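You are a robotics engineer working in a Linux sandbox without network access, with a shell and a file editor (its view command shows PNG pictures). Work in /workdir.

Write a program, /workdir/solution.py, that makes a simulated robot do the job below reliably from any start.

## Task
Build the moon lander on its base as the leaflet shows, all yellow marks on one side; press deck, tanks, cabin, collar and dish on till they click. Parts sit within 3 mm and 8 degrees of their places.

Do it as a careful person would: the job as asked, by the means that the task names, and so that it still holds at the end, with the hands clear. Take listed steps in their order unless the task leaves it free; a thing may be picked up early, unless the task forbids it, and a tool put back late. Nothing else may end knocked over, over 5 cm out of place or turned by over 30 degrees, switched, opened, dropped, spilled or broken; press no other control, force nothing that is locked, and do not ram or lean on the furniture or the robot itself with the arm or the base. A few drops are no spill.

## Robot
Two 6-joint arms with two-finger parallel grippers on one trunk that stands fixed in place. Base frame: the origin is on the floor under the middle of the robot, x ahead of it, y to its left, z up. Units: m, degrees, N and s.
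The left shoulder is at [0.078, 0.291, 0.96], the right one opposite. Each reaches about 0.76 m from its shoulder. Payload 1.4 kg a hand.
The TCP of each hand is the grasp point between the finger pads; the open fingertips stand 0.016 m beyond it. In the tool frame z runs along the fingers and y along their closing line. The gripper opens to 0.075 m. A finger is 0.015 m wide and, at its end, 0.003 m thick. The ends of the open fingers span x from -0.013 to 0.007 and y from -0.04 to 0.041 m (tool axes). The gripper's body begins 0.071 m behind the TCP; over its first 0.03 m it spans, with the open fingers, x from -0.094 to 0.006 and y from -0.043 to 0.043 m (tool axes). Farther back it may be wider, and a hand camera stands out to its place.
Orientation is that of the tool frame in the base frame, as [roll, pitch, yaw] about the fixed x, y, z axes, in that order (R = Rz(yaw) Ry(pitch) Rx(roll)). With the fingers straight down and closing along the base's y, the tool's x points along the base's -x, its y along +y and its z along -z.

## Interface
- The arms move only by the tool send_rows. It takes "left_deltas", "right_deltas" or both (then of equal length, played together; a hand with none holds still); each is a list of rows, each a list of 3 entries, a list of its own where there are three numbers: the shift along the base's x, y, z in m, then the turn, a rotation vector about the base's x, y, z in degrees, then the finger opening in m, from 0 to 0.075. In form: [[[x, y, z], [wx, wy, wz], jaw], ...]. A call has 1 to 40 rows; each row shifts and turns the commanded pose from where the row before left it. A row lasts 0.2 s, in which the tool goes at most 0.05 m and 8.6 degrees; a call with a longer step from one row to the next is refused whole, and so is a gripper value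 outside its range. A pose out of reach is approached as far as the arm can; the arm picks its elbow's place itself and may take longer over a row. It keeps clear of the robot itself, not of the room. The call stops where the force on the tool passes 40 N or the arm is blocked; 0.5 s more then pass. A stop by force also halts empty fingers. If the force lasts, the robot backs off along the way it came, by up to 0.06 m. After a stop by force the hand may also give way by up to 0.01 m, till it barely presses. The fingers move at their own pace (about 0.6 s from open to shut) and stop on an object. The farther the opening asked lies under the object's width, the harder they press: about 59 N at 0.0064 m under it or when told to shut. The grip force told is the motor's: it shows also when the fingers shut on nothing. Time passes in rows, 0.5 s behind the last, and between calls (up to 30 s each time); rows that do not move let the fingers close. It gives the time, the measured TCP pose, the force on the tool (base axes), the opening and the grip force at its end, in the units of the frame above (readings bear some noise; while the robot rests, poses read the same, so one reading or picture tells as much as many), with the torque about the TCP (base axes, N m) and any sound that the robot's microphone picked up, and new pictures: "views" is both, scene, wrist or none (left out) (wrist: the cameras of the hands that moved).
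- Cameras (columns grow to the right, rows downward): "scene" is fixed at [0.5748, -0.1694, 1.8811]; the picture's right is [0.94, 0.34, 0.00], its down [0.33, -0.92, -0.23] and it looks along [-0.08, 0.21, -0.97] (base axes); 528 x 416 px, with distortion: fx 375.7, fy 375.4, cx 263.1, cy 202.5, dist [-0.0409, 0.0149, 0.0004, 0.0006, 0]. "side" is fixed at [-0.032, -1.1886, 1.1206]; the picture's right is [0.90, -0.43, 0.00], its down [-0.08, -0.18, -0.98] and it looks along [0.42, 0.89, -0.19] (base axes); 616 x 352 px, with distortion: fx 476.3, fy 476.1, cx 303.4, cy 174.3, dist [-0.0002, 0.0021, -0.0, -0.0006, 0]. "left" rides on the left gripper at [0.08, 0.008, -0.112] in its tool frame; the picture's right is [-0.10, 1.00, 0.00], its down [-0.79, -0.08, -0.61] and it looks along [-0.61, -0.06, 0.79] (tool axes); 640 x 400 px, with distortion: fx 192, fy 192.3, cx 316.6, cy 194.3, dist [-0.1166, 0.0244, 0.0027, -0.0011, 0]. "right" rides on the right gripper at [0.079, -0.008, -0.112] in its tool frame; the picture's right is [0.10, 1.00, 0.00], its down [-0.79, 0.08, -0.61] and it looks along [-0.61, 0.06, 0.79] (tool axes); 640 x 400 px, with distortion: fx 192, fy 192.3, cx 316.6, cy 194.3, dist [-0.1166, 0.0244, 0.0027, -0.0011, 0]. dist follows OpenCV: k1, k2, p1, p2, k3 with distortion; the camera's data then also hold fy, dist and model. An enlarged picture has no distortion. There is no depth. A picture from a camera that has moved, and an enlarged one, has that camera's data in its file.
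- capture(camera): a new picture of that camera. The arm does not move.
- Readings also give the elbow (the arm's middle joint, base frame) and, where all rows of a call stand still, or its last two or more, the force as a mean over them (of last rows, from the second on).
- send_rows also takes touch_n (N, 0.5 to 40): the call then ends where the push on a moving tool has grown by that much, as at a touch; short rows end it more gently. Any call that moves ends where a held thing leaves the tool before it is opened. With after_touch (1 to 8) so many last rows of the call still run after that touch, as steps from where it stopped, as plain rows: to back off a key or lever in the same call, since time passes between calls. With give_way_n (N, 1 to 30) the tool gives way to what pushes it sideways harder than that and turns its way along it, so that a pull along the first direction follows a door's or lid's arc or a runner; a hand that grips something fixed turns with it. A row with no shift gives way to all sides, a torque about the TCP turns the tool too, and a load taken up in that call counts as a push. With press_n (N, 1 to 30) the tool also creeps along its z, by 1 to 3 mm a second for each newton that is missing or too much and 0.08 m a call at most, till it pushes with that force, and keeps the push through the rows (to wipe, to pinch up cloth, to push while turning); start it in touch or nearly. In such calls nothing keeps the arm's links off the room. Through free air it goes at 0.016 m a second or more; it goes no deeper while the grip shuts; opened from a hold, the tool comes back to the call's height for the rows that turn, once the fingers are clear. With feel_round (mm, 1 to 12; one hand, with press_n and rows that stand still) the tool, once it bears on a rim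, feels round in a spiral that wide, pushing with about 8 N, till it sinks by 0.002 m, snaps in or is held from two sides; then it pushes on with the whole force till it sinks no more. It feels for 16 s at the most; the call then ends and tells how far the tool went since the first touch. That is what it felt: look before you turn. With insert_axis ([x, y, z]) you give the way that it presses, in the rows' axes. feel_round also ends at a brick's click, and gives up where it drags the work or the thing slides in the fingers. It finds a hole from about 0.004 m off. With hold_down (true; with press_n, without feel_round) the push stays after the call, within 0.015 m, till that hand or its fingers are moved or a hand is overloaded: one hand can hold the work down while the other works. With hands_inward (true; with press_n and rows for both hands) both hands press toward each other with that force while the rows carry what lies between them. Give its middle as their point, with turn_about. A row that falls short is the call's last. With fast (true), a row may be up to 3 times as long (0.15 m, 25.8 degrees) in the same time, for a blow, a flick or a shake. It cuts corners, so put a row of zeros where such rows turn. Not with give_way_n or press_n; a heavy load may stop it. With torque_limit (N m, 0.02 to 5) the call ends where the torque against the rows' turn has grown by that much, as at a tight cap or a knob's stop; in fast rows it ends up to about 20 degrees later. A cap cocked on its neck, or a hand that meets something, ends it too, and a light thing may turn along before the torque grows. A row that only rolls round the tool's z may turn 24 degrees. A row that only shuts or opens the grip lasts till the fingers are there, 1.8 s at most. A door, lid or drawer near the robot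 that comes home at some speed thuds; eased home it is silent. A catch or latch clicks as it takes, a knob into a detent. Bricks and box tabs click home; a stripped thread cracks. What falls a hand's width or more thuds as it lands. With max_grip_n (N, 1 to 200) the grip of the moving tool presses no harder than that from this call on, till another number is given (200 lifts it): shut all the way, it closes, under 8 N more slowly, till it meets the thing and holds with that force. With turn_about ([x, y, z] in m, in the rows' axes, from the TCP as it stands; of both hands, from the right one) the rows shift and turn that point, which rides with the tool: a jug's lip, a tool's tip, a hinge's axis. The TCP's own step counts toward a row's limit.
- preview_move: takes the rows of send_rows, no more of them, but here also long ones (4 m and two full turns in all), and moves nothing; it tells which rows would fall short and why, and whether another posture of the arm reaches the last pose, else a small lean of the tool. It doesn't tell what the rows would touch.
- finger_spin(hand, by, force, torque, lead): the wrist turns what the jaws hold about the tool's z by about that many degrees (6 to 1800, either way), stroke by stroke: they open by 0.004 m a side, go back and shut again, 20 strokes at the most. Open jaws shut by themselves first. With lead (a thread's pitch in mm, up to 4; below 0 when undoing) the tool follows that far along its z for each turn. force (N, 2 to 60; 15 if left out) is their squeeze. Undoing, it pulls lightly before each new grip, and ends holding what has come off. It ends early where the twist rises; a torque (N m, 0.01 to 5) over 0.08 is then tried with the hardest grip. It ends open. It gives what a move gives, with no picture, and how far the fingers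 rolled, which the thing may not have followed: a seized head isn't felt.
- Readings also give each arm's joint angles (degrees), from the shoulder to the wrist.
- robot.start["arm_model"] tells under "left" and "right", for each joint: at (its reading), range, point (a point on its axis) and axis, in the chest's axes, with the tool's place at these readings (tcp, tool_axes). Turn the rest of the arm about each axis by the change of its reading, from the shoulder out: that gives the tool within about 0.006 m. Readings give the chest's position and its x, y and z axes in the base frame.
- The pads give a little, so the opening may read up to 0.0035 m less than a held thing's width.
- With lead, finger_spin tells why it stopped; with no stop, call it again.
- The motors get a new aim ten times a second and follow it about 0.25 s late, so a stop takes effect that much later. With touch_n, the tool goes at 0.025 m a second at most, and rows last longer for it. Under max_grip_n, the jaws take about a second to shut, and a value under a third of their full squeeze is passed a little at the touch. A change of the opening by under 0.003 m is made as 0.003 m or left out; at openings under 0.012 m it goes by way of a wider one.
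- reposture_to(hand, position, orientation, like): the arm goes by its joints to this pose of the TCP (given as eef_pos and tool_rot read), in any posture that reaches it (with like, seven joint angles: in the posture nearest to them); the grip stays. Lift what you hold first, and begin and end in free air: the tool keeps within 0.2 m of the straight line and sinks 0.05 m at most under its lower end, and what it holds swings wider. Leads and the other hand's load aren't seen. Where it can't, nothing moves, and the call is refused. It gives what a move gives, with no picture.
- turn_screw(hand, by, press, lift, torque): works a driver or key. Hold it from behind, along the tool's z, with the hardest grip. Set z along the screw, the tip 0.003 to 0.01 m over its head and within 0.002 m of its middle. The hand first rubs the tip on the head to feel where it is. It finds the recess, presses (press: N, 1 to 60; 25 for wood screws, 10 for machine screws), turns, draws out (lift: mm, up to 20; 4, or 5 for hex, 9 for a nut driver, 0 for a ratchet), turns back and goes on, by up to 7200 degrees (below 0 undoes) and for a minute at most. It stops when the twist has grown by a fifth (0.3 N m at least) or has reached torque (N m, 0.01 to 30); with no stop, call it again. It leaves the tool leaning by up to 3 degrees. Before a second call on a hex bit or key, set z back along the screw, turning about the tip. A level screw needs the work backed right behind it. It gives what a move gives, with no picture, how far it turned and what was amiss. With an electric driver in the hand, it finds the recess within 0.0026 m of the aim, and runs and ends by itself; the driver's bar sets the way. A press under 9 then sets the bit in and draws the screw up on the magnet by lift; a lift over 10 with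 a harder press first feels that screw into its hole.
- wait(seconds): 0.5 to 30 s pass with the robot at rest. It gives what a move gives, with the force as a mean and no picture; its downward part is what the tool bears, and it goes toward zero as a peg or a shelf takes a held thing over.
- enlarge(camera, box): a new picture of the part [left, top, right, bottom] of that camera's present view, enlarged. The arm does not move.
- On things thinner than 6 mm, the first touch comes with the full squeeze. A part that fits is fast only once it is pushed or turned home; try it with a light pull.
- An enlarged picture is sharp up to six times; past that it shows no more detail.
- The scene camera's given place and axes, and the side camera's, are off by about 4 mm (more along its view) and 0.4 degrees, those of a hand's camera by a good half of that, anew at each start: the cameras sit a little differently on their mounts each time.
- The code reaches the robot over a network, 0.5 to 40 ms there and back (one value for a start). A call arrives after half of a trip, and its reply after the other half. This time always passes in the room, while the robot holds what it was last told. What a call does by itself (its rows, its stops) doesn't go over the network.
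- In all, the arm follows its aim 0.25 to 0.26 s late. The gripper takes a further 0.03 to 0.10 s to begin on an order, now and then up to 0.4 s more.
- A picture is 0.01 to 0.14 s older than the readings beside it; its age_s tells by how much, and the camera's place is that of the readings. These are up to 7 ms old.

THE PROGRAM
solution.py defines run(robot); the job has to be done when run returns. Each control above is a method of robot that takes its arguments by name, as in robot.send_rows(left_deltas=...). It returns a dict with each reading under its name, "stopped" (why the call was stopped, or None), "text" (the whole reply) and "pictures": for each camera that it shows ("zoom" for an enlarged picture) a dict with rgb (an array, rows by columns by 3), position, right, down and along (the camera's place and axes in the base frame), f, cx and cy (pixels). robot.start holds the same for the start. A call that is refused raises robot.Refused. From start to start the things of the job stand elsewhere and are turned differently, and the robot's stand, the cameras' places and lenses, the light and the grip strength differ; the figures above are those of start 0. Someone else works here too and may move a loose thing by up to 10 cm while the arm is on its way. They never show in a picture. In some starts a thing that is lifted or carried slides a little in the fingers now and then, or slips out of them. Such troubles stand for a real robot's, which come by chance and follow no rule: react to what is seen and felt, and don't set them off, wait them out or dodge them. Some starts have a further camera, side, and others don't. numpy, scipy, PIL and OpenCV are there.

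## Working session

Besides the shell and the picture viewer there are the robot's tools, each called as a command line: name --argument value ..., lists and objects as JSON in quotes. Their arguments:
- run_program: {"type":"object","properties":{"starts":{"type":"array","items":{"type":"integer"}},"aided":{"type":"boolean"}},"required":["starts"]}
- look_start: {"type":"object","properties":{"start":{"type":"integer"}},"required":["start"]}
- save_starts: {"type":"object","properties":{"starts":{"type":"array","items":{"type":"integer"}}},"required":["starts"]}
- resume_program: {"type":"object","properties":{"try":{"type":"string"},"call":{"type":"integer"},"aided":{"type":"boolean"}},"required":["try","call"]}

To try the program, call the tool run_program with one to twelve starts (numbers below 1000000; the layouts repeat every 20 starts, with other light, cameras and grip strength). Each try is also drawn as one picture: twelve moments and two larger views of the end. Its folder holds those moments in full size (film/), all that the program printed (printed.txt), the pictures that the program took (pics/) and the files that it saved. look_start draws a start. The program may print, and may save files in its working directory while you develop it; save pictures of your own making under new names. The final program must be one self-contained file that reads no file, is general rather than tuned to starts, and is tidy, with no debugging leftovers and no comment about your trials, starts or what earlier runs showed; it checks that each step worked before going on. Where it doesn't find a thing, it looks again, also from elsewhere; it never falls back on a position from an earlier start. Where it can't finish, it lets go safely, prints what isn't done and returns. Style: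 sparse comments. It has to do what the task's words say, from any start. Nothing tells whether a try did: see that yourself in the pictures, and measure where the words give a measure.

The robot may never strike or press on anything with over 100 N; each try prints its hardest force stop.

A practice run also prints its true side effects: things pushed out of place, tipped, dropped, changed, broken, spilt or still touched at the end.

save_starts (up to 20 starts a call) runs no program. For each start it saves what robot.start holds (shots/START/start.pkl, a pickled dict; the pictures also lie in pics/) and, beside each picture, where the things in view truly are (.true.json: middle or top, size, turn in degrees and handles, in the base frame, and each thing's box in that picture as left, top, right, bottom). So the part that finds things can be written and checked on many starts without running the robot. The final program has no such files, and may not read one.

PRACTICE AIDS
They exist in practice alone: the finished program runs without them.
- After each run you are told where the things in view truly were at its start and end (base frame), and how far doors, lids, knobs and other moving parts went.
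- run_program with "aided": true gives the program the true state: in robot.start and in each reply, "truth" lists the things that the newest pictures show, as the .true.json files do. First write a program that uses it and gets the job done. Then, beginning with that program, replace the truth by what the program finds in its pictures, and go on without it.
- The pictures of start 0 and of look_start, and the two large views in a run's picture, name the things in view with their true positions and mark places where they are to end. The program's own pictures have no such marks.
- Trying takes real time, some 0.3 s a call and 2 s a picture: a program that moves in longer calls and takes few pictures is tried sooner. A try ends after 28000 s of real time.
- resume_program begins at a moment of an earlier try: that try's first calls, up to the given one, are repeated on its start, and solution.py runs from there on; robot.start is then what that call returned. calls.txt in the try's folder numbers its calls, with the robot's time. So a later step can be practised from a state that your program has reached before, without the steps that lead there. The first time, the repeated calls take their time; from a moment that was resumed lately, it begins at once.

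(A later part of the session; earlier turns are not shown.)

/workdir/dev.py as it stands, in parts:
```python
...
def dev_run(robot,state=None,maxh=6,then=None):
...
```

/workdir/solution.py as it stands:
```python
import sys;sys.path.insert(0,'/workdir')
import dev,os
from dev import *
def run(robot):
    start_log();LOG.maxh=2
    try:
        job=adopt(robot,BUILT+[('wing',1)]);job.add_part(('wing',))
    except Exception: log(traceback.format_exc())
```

```bash
cd /workdir && cat src/j_job.py && cat dev.py
```

```text
# ---------------------------------------------------------------- the job

SEARCH_ORDER = ("deck", "cabin", "wing", "bell", "dish", "orange tank", "white tank", "rover", "collar", "leg")
LOOKOUTS = ((0.33, 0.16, 1.04, 0), (0.34, 0.42, 1.04, 15))


class Job(Steps):
    """Works through the leaflet, and gets over what goes wrong."""

    def __init__(self, robot):
        super().__init__(robot)
        self.plan, self.failed, self.stuck, self.amiss = None, [], [], []
        self.moves, self.upset = 0, False

    @property
    def holder(self):
        return next((arm for arm in self.arms if arm.part), None)

    def search(self, camera, wide, doubted=()):
        """Adds to the world what a camera shows of the things still missing; gives the room taken by the leaflet."""
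        world, whole = self.world, overview(self.robot, camera, wide, self.world.mat.T)
        if world.base:
            world.follow_base(whole)
        for kind in FIXTURES:
            for thing in [] if getattr(world, kind.name) else Scan(whole, world, [world.mat]).find(kind, 1):
                setattr(world, kind.name, Thing(thing.shape, thing.T))
        scan = Scan(whole, world, world.fixtures + world.fitted(), doubted)
        for part in world.loose():
            scan.claim(part)
        for name in SEARCH_ORDER:
            world.parts += scan.find(KINDS[name], world.missing([name]))
        world.settle_found()
        log_survey(whole, world)  #DEV
        return scan.leaflet

    def survey(self):
        """Finds the loose parts anew from above."""
        wide = take_picture(self.robot, "scene", None)
        world = self.world = self.world or World(Thing(MAT, find_mat(wide)))
        world.parts, self.plan = world.fitted() + [arm.part for arm in self.arms if arm.part], None
        world.clutter = self.search("scene", wide, world.doubted)

    def look_again(self, names):
        """Looks with the hands' cameras, from place after place, while something is missing."""
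        for (x, y, z, yaw), arm in itertools.product(LOOKOUTS, self.arms):
            if self.world.missing(names) or not (self.world.base and self.world.rack):
                self.travel(arm, frame(leaning(turn(EZ, yaw * arm.side) @ EY, -EZ, 28), (x, -y * arm.side, z)))
                self.orient(arm)
                self.search(arm.name, arm.picture())

    def begin(self):
        for arm in self.arms:
            arm.aim_at(arm.q)
            arm.follow([PARK], 0.05, hold=0)
        self.survey()
        self.look_again(KINDS)
        if not (self.world.base and self.world.rack):
            raise Hitch("the base and the rack are not both in view")
        for arm in self.arms:
            above = apply(self.world.mat.T, np.array([-0.03, -0.16 * arm.side, 0.13]))
            self.travel(arm, frame(leaning(turn(EZ, 15 * arm.side) @ EY, -EZ, 20), above), 0.05)
            self.calibrate(arm)

    def first_move(self, parts, names):
        """A move for the uppermost of the parts that can be got at. Those of other steps are only put aside."""
        for part in sorted(parts, key=lambda part: -part.centre[2]):
            self.plan = Plan(self.world, self.arms, part, self.failed, names)
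            move = self.plan.next_move(self.holder)
            if move:
                return move
            self.stuck.append(self.plan)

    def next_move(self, names):
        holder, plan, self.stuck = self.holder, self.plan, []
        if plan and (plan.part is holder.part if holder else plan.part in self.world.loose(names)):
            move = plan.next_move(holder)
            if move:
                return move
        if not holder and not self.world.loose(names):
            self.look_again(names)
        move = self.first_move([holder.part] if holder else self.world.loose(names), names)
        for plan in [] if holder else itertools.islice(self.stuck, 6):
            move = move or self.first_move(plan.blockers(), names)
        if not move:
            raise Hitch(f"there is no way on with the {holder.part.kind.name if holder else ' or '.join(names)}")
        return move

    def blame(self, verb, arm, T):
        self.failed.append((verb, arm, T))
        self.plan = None

    def advance(self, names):
        """Makes the next move. Later plans shun a move that fails, and a grip that keeps leading to detours."""
        checkpoint(self)  #DEV
        holder, move = self.holder, self.next_move(names)
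        part, self.moves = self.plan.part, self.moves + 1
        log("==", part.kind.name, move.verb, move.arm.name, round(move.cost, 1), "q", np.round(move.arm.joints_for(move.T @ move.grip.T)), "grip", np.round(move.grip.T[:3, 3] / MM), np.round(move.grip.T[:3, 2], 1), np.round(move.grip.T[:3, 1], 1), "call", self.robot.calls)  #DEV
        if holder and move.verb != "fit" and self.moves > 5:
            self.blame("hold", holder, holder.grip.T)
        try:
            getattr(self, move.verb.replace(" ", "_"))(part, move)
        except (Hitch, ValueError):
            self.blame(move.verb, move.arm, move.T @ move.grip.T)
            raise

    def recover(self):
        """Gets the hands clear, and finds out what they hold and where everything lies."""
        if self.watcher:
            self.park(self.watcher)
        for arm in sorted(self.arms, key=lambda arm: bool(arm.part)):
            if arm.part and arm.width < arm.grip.least:
                arm.part = arm.grip = None
            if not arm.part and arm.jaw < arm.width + 0.002:
                arm.set_jaw(arm.width + 0.008)
            if abs(arm.q - PARK).max() > 5:
                with contextlib.suppress(Hitch):
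                    (self.lift if arm.part else self.withdraw)(arm)
        if self.holder:
            with contextlib.suppress(Hitch):
                return self.measure_load(self.holder)
            self.lay_down(self.holder)
        self.clear_off()
        self.survey()

    def clear_off(self):
        for arm in self.arms:
            self.park(arm)

    def persist(self, step, done=lambda: True, patience=12):
        """Takes a step again and again till it is done, recovering from each hitch."""
        for _ in range(3 * patience):
            try:
                if self.upset and self.world:
                    self.recover()
                self.upset = False
                step()
            except (Hitch, ValueError) as hitch:
                log_hitch(self)  #DEV
                self.upset, patience = True, patience - 1
                if not patience:
                    raise Hitch(hitch) from None
                print("Trying again:", hitch)
            else:
                if done():
                    return
        raise Hitch("the moves lead nowhere")

    def add_part(self, names):
        count, self.failed, self.moves = len(self.world.fitted(names)), [], 0
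        self.persist(lambda: len(self.world.fitted(names)) > count or self.advance(names),
                     lambda: len(self.world.fitted(names)) > count)

    def review(self):
        """Looks the lander over from both sides, and notes the parts that are not in their places."""
        sights = {part: [] for part in self.world.fitted()}
        for arm in self.arms:
            beside = self.world.base.T[:3, 3] + [-0.15, -0.2 * arm.side, 0.22]
            self.travel(arm, frame(leaning(turn(EZ, 50 * arm.side) @ EY, -EZ, 40), beside))
            self.orient(arm)
            view = arm.picture(np.vstack([part.corners for part in sights]))
            self.locate(arm, [(view, [self.world.base, *sights])])
            for part in sights:
                sights[part].append(Sight(view, part.shape, self.blockers(arm, part)))
        self.amiss = [part for part in sights if not in_place(*self.misfit(part, sights[part])[:2])]

    def build(self):
        for names in STEPS:
            while len(self.world.fitted(names)) < sum(len(KINDS[name].seats) for name in names):
                self.add_part(names)
        self.persist(self.review, patience=3)

    def mend(self):
        """Fits those parts anew that were found amiss and can still be taken off."""
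        parts = [part for part in self.amiss if part.kind.name in ("rover", "leg", "wing")]
        if parts:
            for part in parts:
                self.world.unseat(part)
            self.upset = True
            self.build()

    def lay_down(self, arm):
        """Lowers whatever the hand holds to a free spot of the mat, and lets go of it."""
        for point in self.world.clearings(arm.part):
            T = frame(leaning(EY, -EZ, 20))
            low = np.vstack([hand_at(T, arm.width), apply(T @ inv(arm.grip.T), arm.part.shape.corners)])[:, 2].min()
            with contextlib.suppress(Hitch):
                self.travel(arm, shifted(T, point + (HOVER - low) * EZ))
                self.lift(arm, 0.003 - HOVER)
                self.let_go(arm, arm.width + 0.012)
                return self.lift(arm)

    def put_away(self):
        """Sets down what a hand still holds."""
        with contextlib.suppress(Hitch):
            self.plan = None
            self.persist(lambda: self.holder and self.advance(()), lambda: not self.holder, 2)
        if self.holder:
            self.lay_down(self.holder)

    def left_to_do(self):
        done = [part.kind.name for part in self.world.fitted() if part not in self.amiss] if self.world else []
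        return [name for name, kind in KINDS.items() for _ in kind.seats[done.count(name):]]


def run(robot):
    job = Job(robot)
    try:
        job.persist(job.begin, patience=3)
        job.build()
        job.mend()
    except Hitch as hitch:
        print("Giving up:", hitch)
    if job.world:
        job.put_away()
        with contextlib.suppress(Hitch):
            job.persist(job.clear_off, patience=3)
    left = job.left_to_do()
    print("Not fitted: " + ", ".join(left) if left else "The lander is built.")
import glob,pickle,sys,time,os,json
for _k in('OMP_NUM_THREADS','OPENBLAS_NUM_THREADS'): os.environ[_k]='1'
from PIL import Image
for _f in sorted(glob.glob('/workdir/'+os.environ.get('SRC','src')+'/*.py')): exec(compile(open(_f).read(),_f,'exec'))
np.set_printoptions(precision=4,suppress=True,linewidth=200)
def load(name):
    d=pickle.load(open(name+'.pkl','rb'));d['rgb']=np.array(Image.open(name+'.png').convert('RGB'));return d
def overlay(view,items,others=(),scale=1,gain=1.4,col=(255,0,255),spacing=3):
    im=cv2.resize(np.clip(view.rgb*float(gain),0,255).astype(np.uint8),None,fx=scale,fy=scale,interpolation=cv2.INTER_CUBIC)
    for it in items:
        sh,T=it[:2]
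        k,uv,n=visible_edges(view,sh,T,[o for o in others if o[1] is not T],spacing/scale)
        for u in np.round((uv+.5)*scale-.5).astype(int): im[u[1],u[0]]=it[2] if len(it)>2 else col
    return im
def montage(ims,out,cols=2):
    h=max(i.shape[0] for i in ims);w=max(i.shape[1] for i in ims);rows=-(-len(ims)//cols)
    M=np.zeros((h*rows,w*cols,3),np.uint8)
    for j,im in enumerate(ims): M[j//cols*h:j//cols*h+im.shape[0],j%cols*w:j%cols*w+im.shape[1]]=im
    Image.fromarray(M).save(out)

TRUE={'engine bell':'bell','landing leg':'leg','solar wing':'wing','moon rover':'rover','descent deck':'deck','orange lander tank':'orange tank','white lander tank':'white tank','crew cabin':'cabin','docking collar':'collar','dish antenna':'dish'}
def true_part(t):
    k=KINDS[TRUE[t['name']]]
    R=turn(EZ,t['yaw']+(90 if k.name in('deck','cabin') else 0))@turn(EX,t['tilt'])
    return Thing(k.shape,frame(R,np.array(t['centre'])-R@k.shape.centre),k)
def mat_at(s):
    c={12:(.466,-.10),14:(.465,.08),17:(.413,-.03)}.get(s%20) or pickle.load(open('/workdir/mats.pkl','rb'))[s%20][:2,3]
    return frame(p=[*c,.749])
def true_world(s):
    from tr import truth
    M=mat_at(s);w=World(Thing(MAT,M),Thing(BASE,M@frame(p=[.03,0,0])),Thing(RACK,M@frame(p=[.115,-.27,0])))
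    w.parts=[true_part(t) for t in truth(s%20)]
    w.clutter=[box_thing((0,-.3,0),(.01,.25,.25),M@frame(turn(EY,35),[.19,0,-.009]))]
    return w

cv2.setNumThreads(1)
class LOG: f=None;t=0;n=0;t0=time.time()
def log(*a):
    if LOG.f: print(f'{LOG.t:6.1f}',*a,file=LOG.f,flush=True)
def start_log(): LOG.f=open('out.txt','w');os.makedirs('dbg',exist_ok=True)
def log_reply(arm,r):
    LOG.t=r.get('time_s',LOG.t);ex=[l for l in r['text'].split('\n') if not l.startswith(("stops so far",'left_','right_','chest','time_s','left joints allow','right joints allow','truth'))]
    if arm in('capture','enlarge'): ex=[l for l in ex if 'heard' in l]
    if ex or r.get('stopped'): log('  REPLY',arm,r.get('stopped'),ex)
def keep(obj,name):
    for v in (obj if isinstance(obj,(list,tuple)) else obj.values() if isinstance(obj,dict) else [obj]):
        if isinstance(v,View): v.blurs={}
    pickle.dump(obj,open(name,'wb'))

NAMES={MAT:'mat',BASE:'base',RACK:'rack',PALM:'palm',CAMERA:'camera',FINGERS[1]:'f1',FINGERS[-1]:'f-1',**{k.shape:n for n,k in KINDS.items()}}
SHAPES={n:s for s,n in NAMES.items()}
def log_fit(sights,prior,root,best):
    if not LOG.f or 'judged' in (sys._getframe(2).f_code.co_name,): return
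    LOG.n+=1;d=between(prior,best.T);nm=lambda L:[(NAMES[s],T,g) for s,T,g in L if s in NAMES]
    log(f'  fit#{LOG.n}','+'.join(NAMES[s.shape] for s in sights),'cam' if sights[0].T is not None else 'obj',f'score {best.score:.2f} n {best.count} strain {best.strain:.1f}',np.round(d[:3]/MM,1),np.round(np.degrees(d[3:]),1))
    views=list({id(s.view):s.view for s in sights}.values())
    if views[0].size[0]>700: return
    S=[(views.index(s.view),NAMES[s.shape],nm(s.others),s.T,s.spacing) for s in sights]
    V=[dict(png=cv2.imencode('.webp',v.rgb,[cv2.IMWRITE_WEBP_QUALITY,97])[1],f=v.f,c=v.c,dist=v.dist,T=v.T,size=v.size,given=v.given,riders=nm(v.riders)) for v in views]
    pickle.dump((V,S,prior,root,best.T),open(f'dbg/{LOG.n}.pkl','wb'))
def load_fit(run,n):
    V,S,prior,root,X=pickle.load(open(glob.glob(f'/workdir/runs/{run}*/dbg/{n}.pkl')[0],'rb'));views=[];un=lambda L:[(SHAPES[s],T,g) for s,T,g in L]
    for d in V:
        v=View.__new__(View);v.__dict__.update(d);v.rgb=cv2.imdecode(d['png'],1);v.blurs={};v.riders=un(d['riders']);views.append(v)
    return [Sight(views[i],SHAPES[n],un(o),T,sp) for i,n,o,T,sp in S],prior,root,X
def draw_fit(sights,X,gain=1.5,im=None,col=(255,0,255),which=0):
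    v=sights[which].view
    if im is None: im=np.clip(v.rgb*float(gain),0,255).astype(np.uint8)
    for s in sights:
        if s.view is v:
            for u in np.round(s.edges(X)[1]).astype(int): im[u[1]:u[1]+2,u[0]:u[0]+2]=col
    return im

def log_follow(arm,before,way,aim,motor,n,hold):
    if LOG.f:
        with open('moves.txt','a') as f: print(LOG.t,arm.side,n,hold,*np.r_[before,way,aim,motor,arm.q].round(3),file=f)
        log('  follow',arm.name,'step',np.round(motor-before,2),'miss',np.round(arm.q-motor,2))

import traceback
class _P(pickle.Pickler):
    def persistent_id(s,o):
        if isinstance(o,Shape) and o in NAMES: return ('s',NAMES[o])
        if isinstance(o,Kind): return ('k',o.name)
        if isinstance(o,Controls): return ('c','')
        if isinstance(o,Plan): return ('n','')
def checkpoint(job):
    if LOG.f:
        for a in job.arms: a.lens.rgb=None;a.lens.blurs={}
        _P(open(f'dbg/state{job.robot.calls}.pkl','wb')).dump(job)
def restore(robot,path):
    C=Controls(robot) if robot else None
    class U(pickle.Unpickler):
        def persistent_load(s,i): return SHAPES[i[1]] if i[0]=='s' else {**KINDS,**{k.name:k for k in FIXTURES}}[i[1]] if i[0]=='k' else C if i[0]=='c' else None
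    job=U(open(glob.glob(path)[0],'rb')).load()
    if isinstance(job,Job):
        job.__dict__={**dict(moves=0,stuck=[],amiss=[],upset=False),**job.__dict__,'stuck':[]};job.world.__dict__.setdefault('doubted',[]);job.world.__dict__.setdefault('askew',[])
        for a in job.arms*bool(robot): a.readings=robot.start.get(a.name+'_joint angles')
    if C: C.calls=int(path.split('state')[-1][:-4])
    return job
class Abort(Exception): pass
def log_hitch(job):
    log('HITCH',' < '.join(f'{f.name}' for f in traceback.extract_tb(sys.exc_info()[2])[::-1]),sys.exc_info()[1]);LOG.h=getattr(LOG,'h',0)+1
    if LOG.h>=getattr(LOG,'maxh',6): raise Abort()
def log_survey(whole,w):
    if LOG.f:
        log('NOTE survey',len(w.loose()),'loose',[(p.kind.name,round(float(p.score),2)) for p in w.loose() if getattr(p,'score',9)<1.15]);whole.blurs={}
        cv2.imwrite(f'dbg/survey{int(LOG.t)}.jpg',overlay(whole,[(p.shape,p.T) for p in w.parts],[(t.shape,t.T,0) for t in (w.rack,w.base)],gain=1.1)[...,::-1]);whole.blurs={}
        _P(open(f'dbg/survey{int(LOG.t)}.pkl','wb')).dump(whole)
def finish(job): job.put_away();job.clear_off();print(job.left_to_do())
def dev_run(robot,state=None,maxh=6,then=None):
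    import resource
    start_log();LOG.maxh=maxh
    try:
        if state: 
            job=restore(robot,f'/workdir/runs/{state[0]}*/dbg/state{state[1]}.pkl')
            if then: then(job)
            else: job.build()
            finish(job)
        else: run(robot)
    except Abort: log("NOTE aborted")
    except Exception: log(traceback.format_exc())
    log('cpu',round(time.process_time()),'real',round(time.time()-LOG.t0),'MB',resource.getrusage(0).ru_maxrss//1024)
def adopt(robot,built):
    """a job for a half-built lander; built = [(name, seat number)]"""
    robot.start['pictures']={n:robot.capture(camera=n)['pictures'][n] for n in HANDS}
    job=Job(robot)
    for arm in job.arms: arm.aim_at(arm.q);arm.follow([PARK],0.05,hold=0)
    wide=take_picture(job.robot,'scene',None);w=job.world=World(Thing(MAT,find_mat(wide)))
    whole=overview(job.robot,'scene',wide,w.mat.T)
    w.base=Thing(BASE,fit([Sight(whole,BASE)],w.mat.T@frame(p=[.03,0,0]),spread(3,1)[:,[0,1,5]]).T)
    for n,k in built: w.parts.append(Thing(KINDS[n].shape,w.seats(KINDS[n])[k],KINDS[n],k))
    job.begin();return job
BUILT=[('rover',0),('bell',0),('deck',0)]+[('leg',k) for k in range(4)]+[(c+' tank',k) for c in('white','orange') for k in(0,1)]+[('cabin',0)]
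```

```bash
cd /workdir && python al.py 025 | tail -40; cat > stub.py <<'E'
import sys;sys.path.insert(0,'/workdir')
import dev
def run(robot): dev.dev_run(robot,maxh=9)
E
cp stub.py solution.py; cp -r src src_026
```

```text
## 025_start106
1050 NOTE base 0.81 [-0 0 0 0 0 -0]
   1050 NOTE survey 3 loose []
1078 wing pick R 4.7 |1089 fit R 4.7 z[0.6 0 -0.8] c59 a8 s(-0.9,1.4,-2.9) p4 =-0.91,-0.45,0.1 C,wing,0.78,987,[1.4,4.4],[-4.4,0.2,-0.2]
```

run_program --starts '[107,108,109,110,111,112,126]'

```text
start 107: the program ran to its end; ended at 1340 s after 995 calls; force stops 0; side effects: none; picture: runs/026_start107/film.png
truly, at the start (base frame, m): engine bell middle [0.514, 0.172, 0.766], turned 145.0 degrees; landing leg middle [0.568, -0.359, 0.758], turned -131.0 degrees; landing leg middle [0.665, -0.246, 0.783], turned -180.0 degrees; landing leg middle [0.473, -0.251, 0.758], turned -69.0 degrees; landing leg middle [0.647, -0.345, 0.758], turned 11.0 degrees; solar wing middle [0.501, -0.153, 0.756], turned -179.0 degrees; solar wing middle [0.432, -0.066, 0.756], turned -33.0 degrees; moon rover middle [0.548, -0.221, 0.758], turned 164.0 degrees; descent deck middle [0.656, 0.212, 0.774], turned -12.0 degrees; orange lander tank middle [0.651, 0.443, 0.754], turned -158.0 degrees; orange lander tank middle [0.432, 0.18, 0.763], turned -105.0 degrees; white lander tank middle [0.391, 0.342, 0.753], turned 82.0 degrees; white lander tank middle [0.458, 0.272, 0.763], turned -77.0 degrees; crew cabin middle [0.551, 0.496, 0.763], turned 175.0 degrees; docking collar middle [0.653, -0.295, 0.759], turned 168.0 degrees; dish antenna middle [0.468, -0.377, 0.761], turned -128.0 degrees
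truly, at the end (base frame, m): engine bell middle [0.6, 0.0, 0.79], turned 144.0 degrees; landing leg middle [0.55, 0.051, 0.799], turned 135.0 degrees; landing leg middle [0.55, -0.051, 0.799], turned -135.0 degrees; landing leg middle [0.652, -0.051, 0.799], turned -44.0 degrees; landing leg middle [0.651, 0.051, 0.799], turned 46.0 degrees; solar wing middle [0.6, -0.077, 0.86], turned -90.0 degrees; solar wing middle [0.601, 0.077, 0.86], turned 90.0 degrees; moon rover middle [0.524, 0.0, 0.774], turned 90.0 degrees; descent deck middle [0.601, 0.0, 0.833], turned -90.0 degrees; orange lander tank middle [0.601, 0.04, 0.833], turned 114.0 degrees; orange lander tank middle [0.601, -0.04, 0.833], turned -132.0 degrees; white lander tank middle [0.641, 0.0, 0.833], turned 5.0 degrees; white lander tank middle [0.561, 0.0, 0.833], turned -86.0 degrees; crew cabin middle [0.601, 0.0, 0.873], turned -90.0 degrees; docking collar middle [0.601, 0.0, 0.9], turned -164.0 degrees; dish antenna middle [0.601, 0.0, 0.916], turned -46.0 degrees
The lander is built.

start 108: the program ran to its end; ended at 1159 s after 944 calls; force stops 0; side effects: none; picture: runs/026_start108/film.png
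truly, at the start (base frame, m): engine bell middle [0.281, 0.077, 0.766], turned 78.0 degrees; landing leg middle [0.513, -0.228, 0.783], turned -120.0 degrees; landing leg middle [0.386, -0.255, 0.758], turned -79.0 degrees; landing leg middle [0.515, -0.294, 0.783], turned -180.0 degrees; landing leg middle [0.514, -0.384, 0.754], turned -122.0 degrees; solar wing middle [0.417, -0.17, 0.756], turned -80.0 degrees; solar wing middle [0.292, -0.024, 0.756], turned 122.0 degrees; moon rover middle [0.31, -0.278, 0.758], turned -42.0 degrees; descent deck middle [0.485, 0.195, 0.774], turned -90.0 degrees; orange lander tank middle [0.4, 0.376, 0.763], turned -49.0 degrees; orange lander tank middle [0.319, 0.263, 0.763], turned 124.0 degrees; white lander tank middle [0.346, 0.45, 0.754], turned 3.0 degrees; white lander tank middle [0.29, 0.217, 0.763], turned 167.0 degrees; crew cabin middle [0.589, 0.447, 0.763], turned -5.0 degrees; docking collar middle [0.324, -0.356, 0.759], turned 15.0 degrees; dish antenna middle [0.39, -0.396, 0.761], turned -141.0 degrees
truly, at the end (base frame, m): engine bell middle [0.45, 0.0, 0.79], turned -90.0 degrees; landing leg middle [0.399, -0.05, 0.799], turned -135.0 degrees; landing leg middle [0.501, -0.051, 0.799], turned -45.0 degrees; landing leg middle [0.399, 0.05, 0.799], turned 137.0 degrees; landing leg middle [0.502, 0.05, 0.799], turned 41.0 degrees; solar wing middle [0.45, -0.077, 0.86], turned -90.0 degrees; solar wing middle [0.45, 0.077, 0.86], turned 90.0 degrees; moon rover middle [0.373, 0.0, 0.774], turned -90.0 degrees; descent deck middle [0.45, 0.0, 0.833], turned -90.0 degrees; orange lander tank middle [0.45, 0.04, 0.833], turned -70.0 degrees; orange lander tank middle [0.45, -0.04, 0.833], turned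 149.0 degrees; white lander tank middle [0.49, 0.0, 0.833], turned -17.0 degrees; white lander tank middle [0.41, 0.0, 0.833], turned 69.0 degrees; crew cabin middle [0.45, 0.0, 0.873], turned -90.0 degrees; docking collar middle [0.45, 0.0, 0.9], turned -19.0 degrees; dish antenna middle [0.45, 0.0, 0.916], turned -83.0 degrees
Trying again: the right arm was stopped
Trying again: the white tank is not where it was
The lander is built.

start 109: the program ran to its end; ended at 1204 s after 908 calls; force stops 0; side effects: none; picture: runs/026_start109/film.png
truly, at the start (base frame, m): engine bell middle [0.415, 0.095, 0.766], turned -90.0 degrees; landing leg middle [0.599, -0.447, 0.754], turned -100.0 degrees; landing leg middle [0.469, -0.464, 0.754], turned 27.0 degrees; landing leg middle [0.609, -0.238, 0.758], turned -152.0 degrees; landing leg middle [0.615, -0.392, 0.783], turned -180.0 degrees; solar wing middle [0.386, -0.075, 0.756], turned -137.0 degrees; solar wing middle [0.446, -0.214, 0.756], turned -13.0 degrees; moon rover middle [0.396, -0.294, 0.758], turned 39.0 degrees; descent deck middle [0.591, 0.175, 0.774], turned -62.0 degrees; orange lander tank middle [0.536, 0.376, 0.754], turned -156.0 degrees; orange lander tank middle [0.462, 0.159, 0.763], turned -81.0 degrees; white lander tank middle [0.457, 0.414, 0.754], turned 76.0 degrees; white lander tank middle [0.387, 0.219, 0.763], turned 136.0 degrees; crew cabin middle [0.678, 0.317, 0.772], turned -176.0 degrees; docking collar middle [0.507, -0.307, 0.759], turned -104.0 degrees; dish antenna middle [0.414, -0.419, 0.761], turned -24.0 degrees
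truly, at the end (base frame, m): engine bell middle [0.55, -0.05, 0.79], turned -108.0 degrees; landing leg middle [0.601, -0.101, 0.799], turned -44.0 degrees; landing leg middle [0.601, 0.001, 0.799], turned 47.0 degrees; landing leg middle [0.499, 0.0, 0.799], turned 136.0 degrees; landing leg middle [0.5, -0.101, 0.799], turned -135.0 degrees; solar wing middle [0.55, 0.027, 0.86], turned 90.0 degrees; solar wing middle [0.551, -0.127, 0.86], turned -90.0 degrees; moon rover middle [0.473, -0.05, 0.774], turned 91.0 degrees; descent deck middle [0.551, -0.05, 0.833], turned -90.0 degrees; orange lander tank middle [0.551, -0.01, 0.833], turned -178.0 degrees; orange lander tank middle [0.551, -0.09, 0.833], turned -34.0 degrees; white lander tank middle [0.591, -0.05, 0.833], turned 50.0 degrees; white lander tank middle [0.511, -0.05, 0.833], turned -175.0 degrees; crew cabin middle [0.551, -0.05, 0.873], turned -90.0 degrees; docking collar middle [0.551, -0.05, 0.9], turned -155.0 degrees; dish antenna middle [0.551, -0.05, 0.916], turned -22.0 degrees
Trying again: the bell is not where it was
The lander is built.

start 110: the program ran to its end; ended at 1195 s after 883 calls; force stops 0; side effects: none; picture: runs/026_start110/film.png
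truly, at the start (base frame, m): engine bell middle [0.394, 0.144, 0.766], turned 147.0 degrees; landing leg middle [0.615, -0.198, 0.783], turned -180.0 degrees; landing leg middle [0.414, -0.182, 0.758], turned -98.0 degrees; landing leg middle [0.568, -0.255, 0.758], turned 20.0 degrees; landing leg middle [0.465, -0.408, 0.754], turned 51.0 degrees; solar wing middle [0.555, -0.141, 0.756], turned -2.0 degrees; solar wing middle [0.391, -0.04, 0.756], turned 78.0 degrees; moon rover middle [0.413, -0.298, 0.758], turned 113.0 degrees; descent deck middle [0.585, 0.195, 0.774], turned -90.0 degrees; orange lander tank middle [0.46, 0.396, 0.763], turned 123.0 degrees; orange lander tank middle [0.475, 0.235, 0.763], turned -90.0 degrees; white lander tank middle [0.391, 0.427, 0.754], turned -112.0 degrees; white lander tank middle [0.403, 0.223, 0.763], turned -102.0 degrees; crew cabin middle [0.575, 0.409, 0.771], turned -137.0 degrees; docking collar middle [0.591, -0.387, 0.759], turned -112.0 degrees; dish antenna middle [0.517, -0.272, 0.761], turned 86.0 degrees
truly, at the end (base frame, m): engine bell middle [0.55, 0.0, 0.79], turned 106.0 degrees; landing leg middle [0.5, -0.051, 0.799], turned -136.0 degrees; landing leg middle [0.601, 0.051, 0.799], turned 46.0 degrees; landing leg middle [0.5, 0.05, 0.799], turned 135.0 degrees; landing leg middle [0.602, -0.051, 0.799], turned -45.0 degrees; solar wing middle [0.549, 0.077, 0.86], turned 91.0 degrees; solar wing middle [0.551, -0.077, 0.86], turned -89.0 degrees; moon rover middle [0.474, 0.0, 0.774], turned 90.0 degrees; descent deck middle [0.551, 0.0, 0.833], turned -90.0 degrees; orange lander tank middle [0.551, -0.04, 0.833], turned 157.0 degrees; orange lander tank middle [0.55, 0.04, 0.833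], turned 169.0 degrees; white lander tank middle [0.591, 0.0, 0.833], turned -101.0 degrees; white lander tank middle [0.511, 0.0, 0.833], turned -101.0 degrees; crew cabin middle [0.551, 0.0, 0.873], turned -89.0 degrees; docking collar middle [0.551, 0.0, 0.9], turned -132.0 degrees; dish antenna middle [0.551, 0.0, 0.916], turned 63.0 degrees
The lander is built.

start 111: the program ran to its end; ended at 1124 s after 829 calls; force stops 0; side effects: none; picture: runs/026_start111/film.png
truly, at the start (base frame, m): engine bell middle [0.348, 0.227, 0.766], turned -40.0 degrees; landing leg middle [0.363, -0.241, 0.758], turned -163.0 degrees; landing leg middle [0.442, -0.192, 0.758], turned 116.0 degrees; landing leg middle [0.565, -0.194, 0.783], turned 180.0 degrees; landing leg middle [0.564, -0.236, 0.761], turned -45.0 degrees; solar wing middle [0.48, -0.086, 0.756], turned -90.0 degrees; solar wing middle [0.4, -0.086, 0.756], turned -90.0 degrees; moon rover middle [0.361, -0.167, 0.758], turned 50.0 degrees; descent deck middle [0.535, 0.295, 0.774], turned -90.0 degrees; orange lander tank middle [0.439, 0.439, 0.763], turned 51.0 degrees; orange lander tank middle [0.425, 0.335, 0.763], turned -90.0 degrees; white lander tank middle [0.367, 0.383, 0.763], turned -13.0 degrees; white lander tank middle [0.377, 0.311, 0.763], turned -62.0 degrees; crew cabin middle [0.647, 0.46, 0.769], turned 103.0 degrees; docking collar middle [0.489, -0.309, 0.756], turned -34.0 degrees; dish antenna middle [0.433, -0.262, 0.761], turned 175.0 degrees
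truly, at the end (base frame, m): engine bell middle [0.5, 0.1, 0.79], turned -23.0 degrees; landing leg middle [0.551, 0.049, 0.799], turned -46.0 degrees; landing leg middle [0.45, 0.151, 0.799], turned 134.0 degrees; landing leg middle [0.448, 0.05, 0.799], turned -140.0 degrees; landing leg middle [0.551, 0.151, 0.799], turned 46.0 degrees; solar wing middle [0.5, 0.023, 0.86], turned -90.0 degrees; solar wing middle [0.5, 0.177, 0.86], turned 90.0 degrees; moon rover middle [0.424, 0.1, 0.774], turned 90.0 degrees; descent deck middle [0.5, 0.1, 0.833], turned -90.0 degrees; orange lander tank middle [0.5, 0.14, 0.833], turned -13.0 degrees; orange lander tank middle [0.5, 0.06, 0.833], turned -170.0 degrees; white lander tank middle [0.46, 0.1, 0.833], turned 21.0 degrees; white lander tank middle [0.54, 0.1, 0.833], turned -14.0 degrees; crew cabin middle [0.5, 0.1, 0.873], turned -90.0 degrees; docking collar middle [0.5, 0.1, 0.9], turned 81.0 degrees; dish antenna middle [0.5, 0.1, 0.916], turned -102.0 degrees
The lander is built.

start 112: the program ran to its end; ended at 1241 s after 956 calls; force stops 0; side effects: none; picture: runs/026_start112/film.png
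truly, at the start (base frame, m): engine bell middle [0.32, 0.079, 0.766], turned 21.0 degrees; landing leg middle [0.565, -0.298, 0.783], turned -180.0 degrees; landing leg middle [0.539, -0.376, 0.758], turned 52.0 degrees; landing leg middle [0.443, -0.374, 0.758], turned 27.0 degrees; landing leg middle [0.565, -0.442, 0.783], turned -180.0 degrees; solar wing middle [0.48, -0.286, 0.756], turned -90.0 degrees; solar wing middle [0.323, -0.242, 0.756], turned 70.0 degrees; moon rover middle [0.35, -0.389, 0.758], turned 134.0 degrees; descent deck middle [0.535, 0.095, 0.774], turned -90.0 degrees; orange lander tank middle [0.626, 0.221, 0.763], turned 168.0 degrees; orange lander tank middle [0.327, 0.148, 0.763], turned -171.0 degrees; white lander tank middle [0.464, 0.374, 0.754], turned 150.0 degrees; white lander tank middle [0.424, 0.082, 0.763], turned 135.0 degrees; crew cabin middle [0.505, 0.276, 0.772], turned 103.0 degrees; docking collar middle [0.371, -0.493, 0.759], turned -164.0 degrees; dish antenna middle [0.499, -0.472, 0.761], turned -152.0 degrees
truly, at the end (base frame, m): engine bell middle [0.5, -0.1, 0.79], turned 48.0 degrees; landing leg middle [0.449, -0.151, 0.799], turned -136.0 degrees; landing leg middle [0.551, -0.151, 0.799], turned -47.0 degrees; landing leg middle [0.551, -0.05, 0.799], turned 45.0 degrees; landing leg middle [0.45, -0.049, 0.799], turned 135.0 degrees; solar wing middle [0.501, -0.023, 0.86], turned 90.0 degrees; solar wing middle [0.5, -0.177, 0.86], turned -90.0 degrees; moon rover middle [0.423, -0.1, 0.774], turned 90.0 degrees; descent deck middle [0.5, -0.1, 0.833], turned -90.0 degrees; orange lander tank middle [0.501, -0.06, 0.833], turned 60.0 degrees; orange lander tank middle [0.5, -0.14,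 0.833], turned -91.0 degrees; white lander tank middle [0.54, -0.1, 0.833], turned 50.0 degrees; white lander tank middle [0.46, -0.1, 0.833], turned 116.0 degrees; crew cabin middle [0.5, -0.1, 0.873], turned -90.0 degrees; docking collar middle [0.5, -0.1, 0.9], turned -91.0 degrees; dish antenna middle [0.5, -0.1, 0.916], turned -46.0 degrees
The lander is built.

start 126: the program ran to its end; ended at 1388 s after 1025 calls; force stops 0; side effects: none; picture: runs/026_start126/film.png
truly, at the start (base frame, m): engine bell middle [0.45, 0.062, 0.766], turned 53.0 degrees; landing leg middle [0.527, -0.484, 0.758], turned -87.0 degrees; landing leg middle [0.615, -0.346, 0.783], turned -180.0 degrees; landing leg middle [0.406, -0.361, 0.758], turned 102.0 degrees; landing leg middle [0.601, -0.458, 0.758], turned 16.0 degrees; solar wing middle [0.503, -0.283, 0.756], turned 63.0 degrees; solar wing middle [0.391, -0.249, 0.756], turned 176.0 degrees; moon rover middle [0.466, -0.492, 0.758], turned -134.0 degrees; descent deck middle [0.585, 0.095, 0.774], turned -90.0 degrees; orange lander tank middle [0.417, 0.335, 0.754], turned 11.0 degrees; orange lander tank middle [0.344, 0.066, 0.752], turned -98.0 degrees; white lander tank middle [0.363, 0.247, 0.763], turned -28.0 degrees; white lander tank middle [0.332, 0.002, 0.752], turned 93.0 degrees; crew cabin middle [0.591, 0.234, 0.772], turned -33.0 degrees; docking collar middle [0.489, -0.412, 0.759], turned 174.0 degrees; dish antenna middle [0.408, -0.472, 0.761], turned 166.0 degrees
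truly, at the end (base frame, m): engine bell middle [0.551, -0.1, 0.79], turned -41.0 degrees; landing leg middle [0.601, -0.049, 0.799], turned 45.0 degrees; landing leg middle [0.5, -0.049, 0.799], turned 136.0 degrees; landing leg middle [0.601, -0.151, 0.799], turned -45.0 degrees; landing leg middle [0.499, -0.15, 0.799], turned -135.0 degrees; solar wing middle [0.55, -0.023, 0.86], turned 90.0 degrees; solar wing middle [0.55, -0.177, 0.86], turned -90.0 degrees; moon rover middle [0.473, -0.1, 0.774], turned -90.0 degrees; descent deck middle [0.551, -0.1, 0.833], turned -90.0 degrees; orange lander tank middle [0.551, -0.06, 0.833], turned -41.0 degrees; orange lander tank middle [0.55, -0.14, 0.833], turned -152.0 degrees; white lander tank middle [0.511, -0.1, 0.833], turned -85.0 degrees; white lander tank middle [0.591, -0.1, 0.833], turned 171.0 degrees; crew cabin middle [0.551, -0.1, 0.873], turned -90.0 degrees; docking collar middle [0.551, -0.1, 0.9], turned 125.0 degrees; dish antenna middle [0.551, -0.1, 0.916], turned 150.0 degrees
Trying again: the right arm was stopped
Trying again: the leg is not where it was
Trying again: the leg is not where it was
The lander is built.
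```

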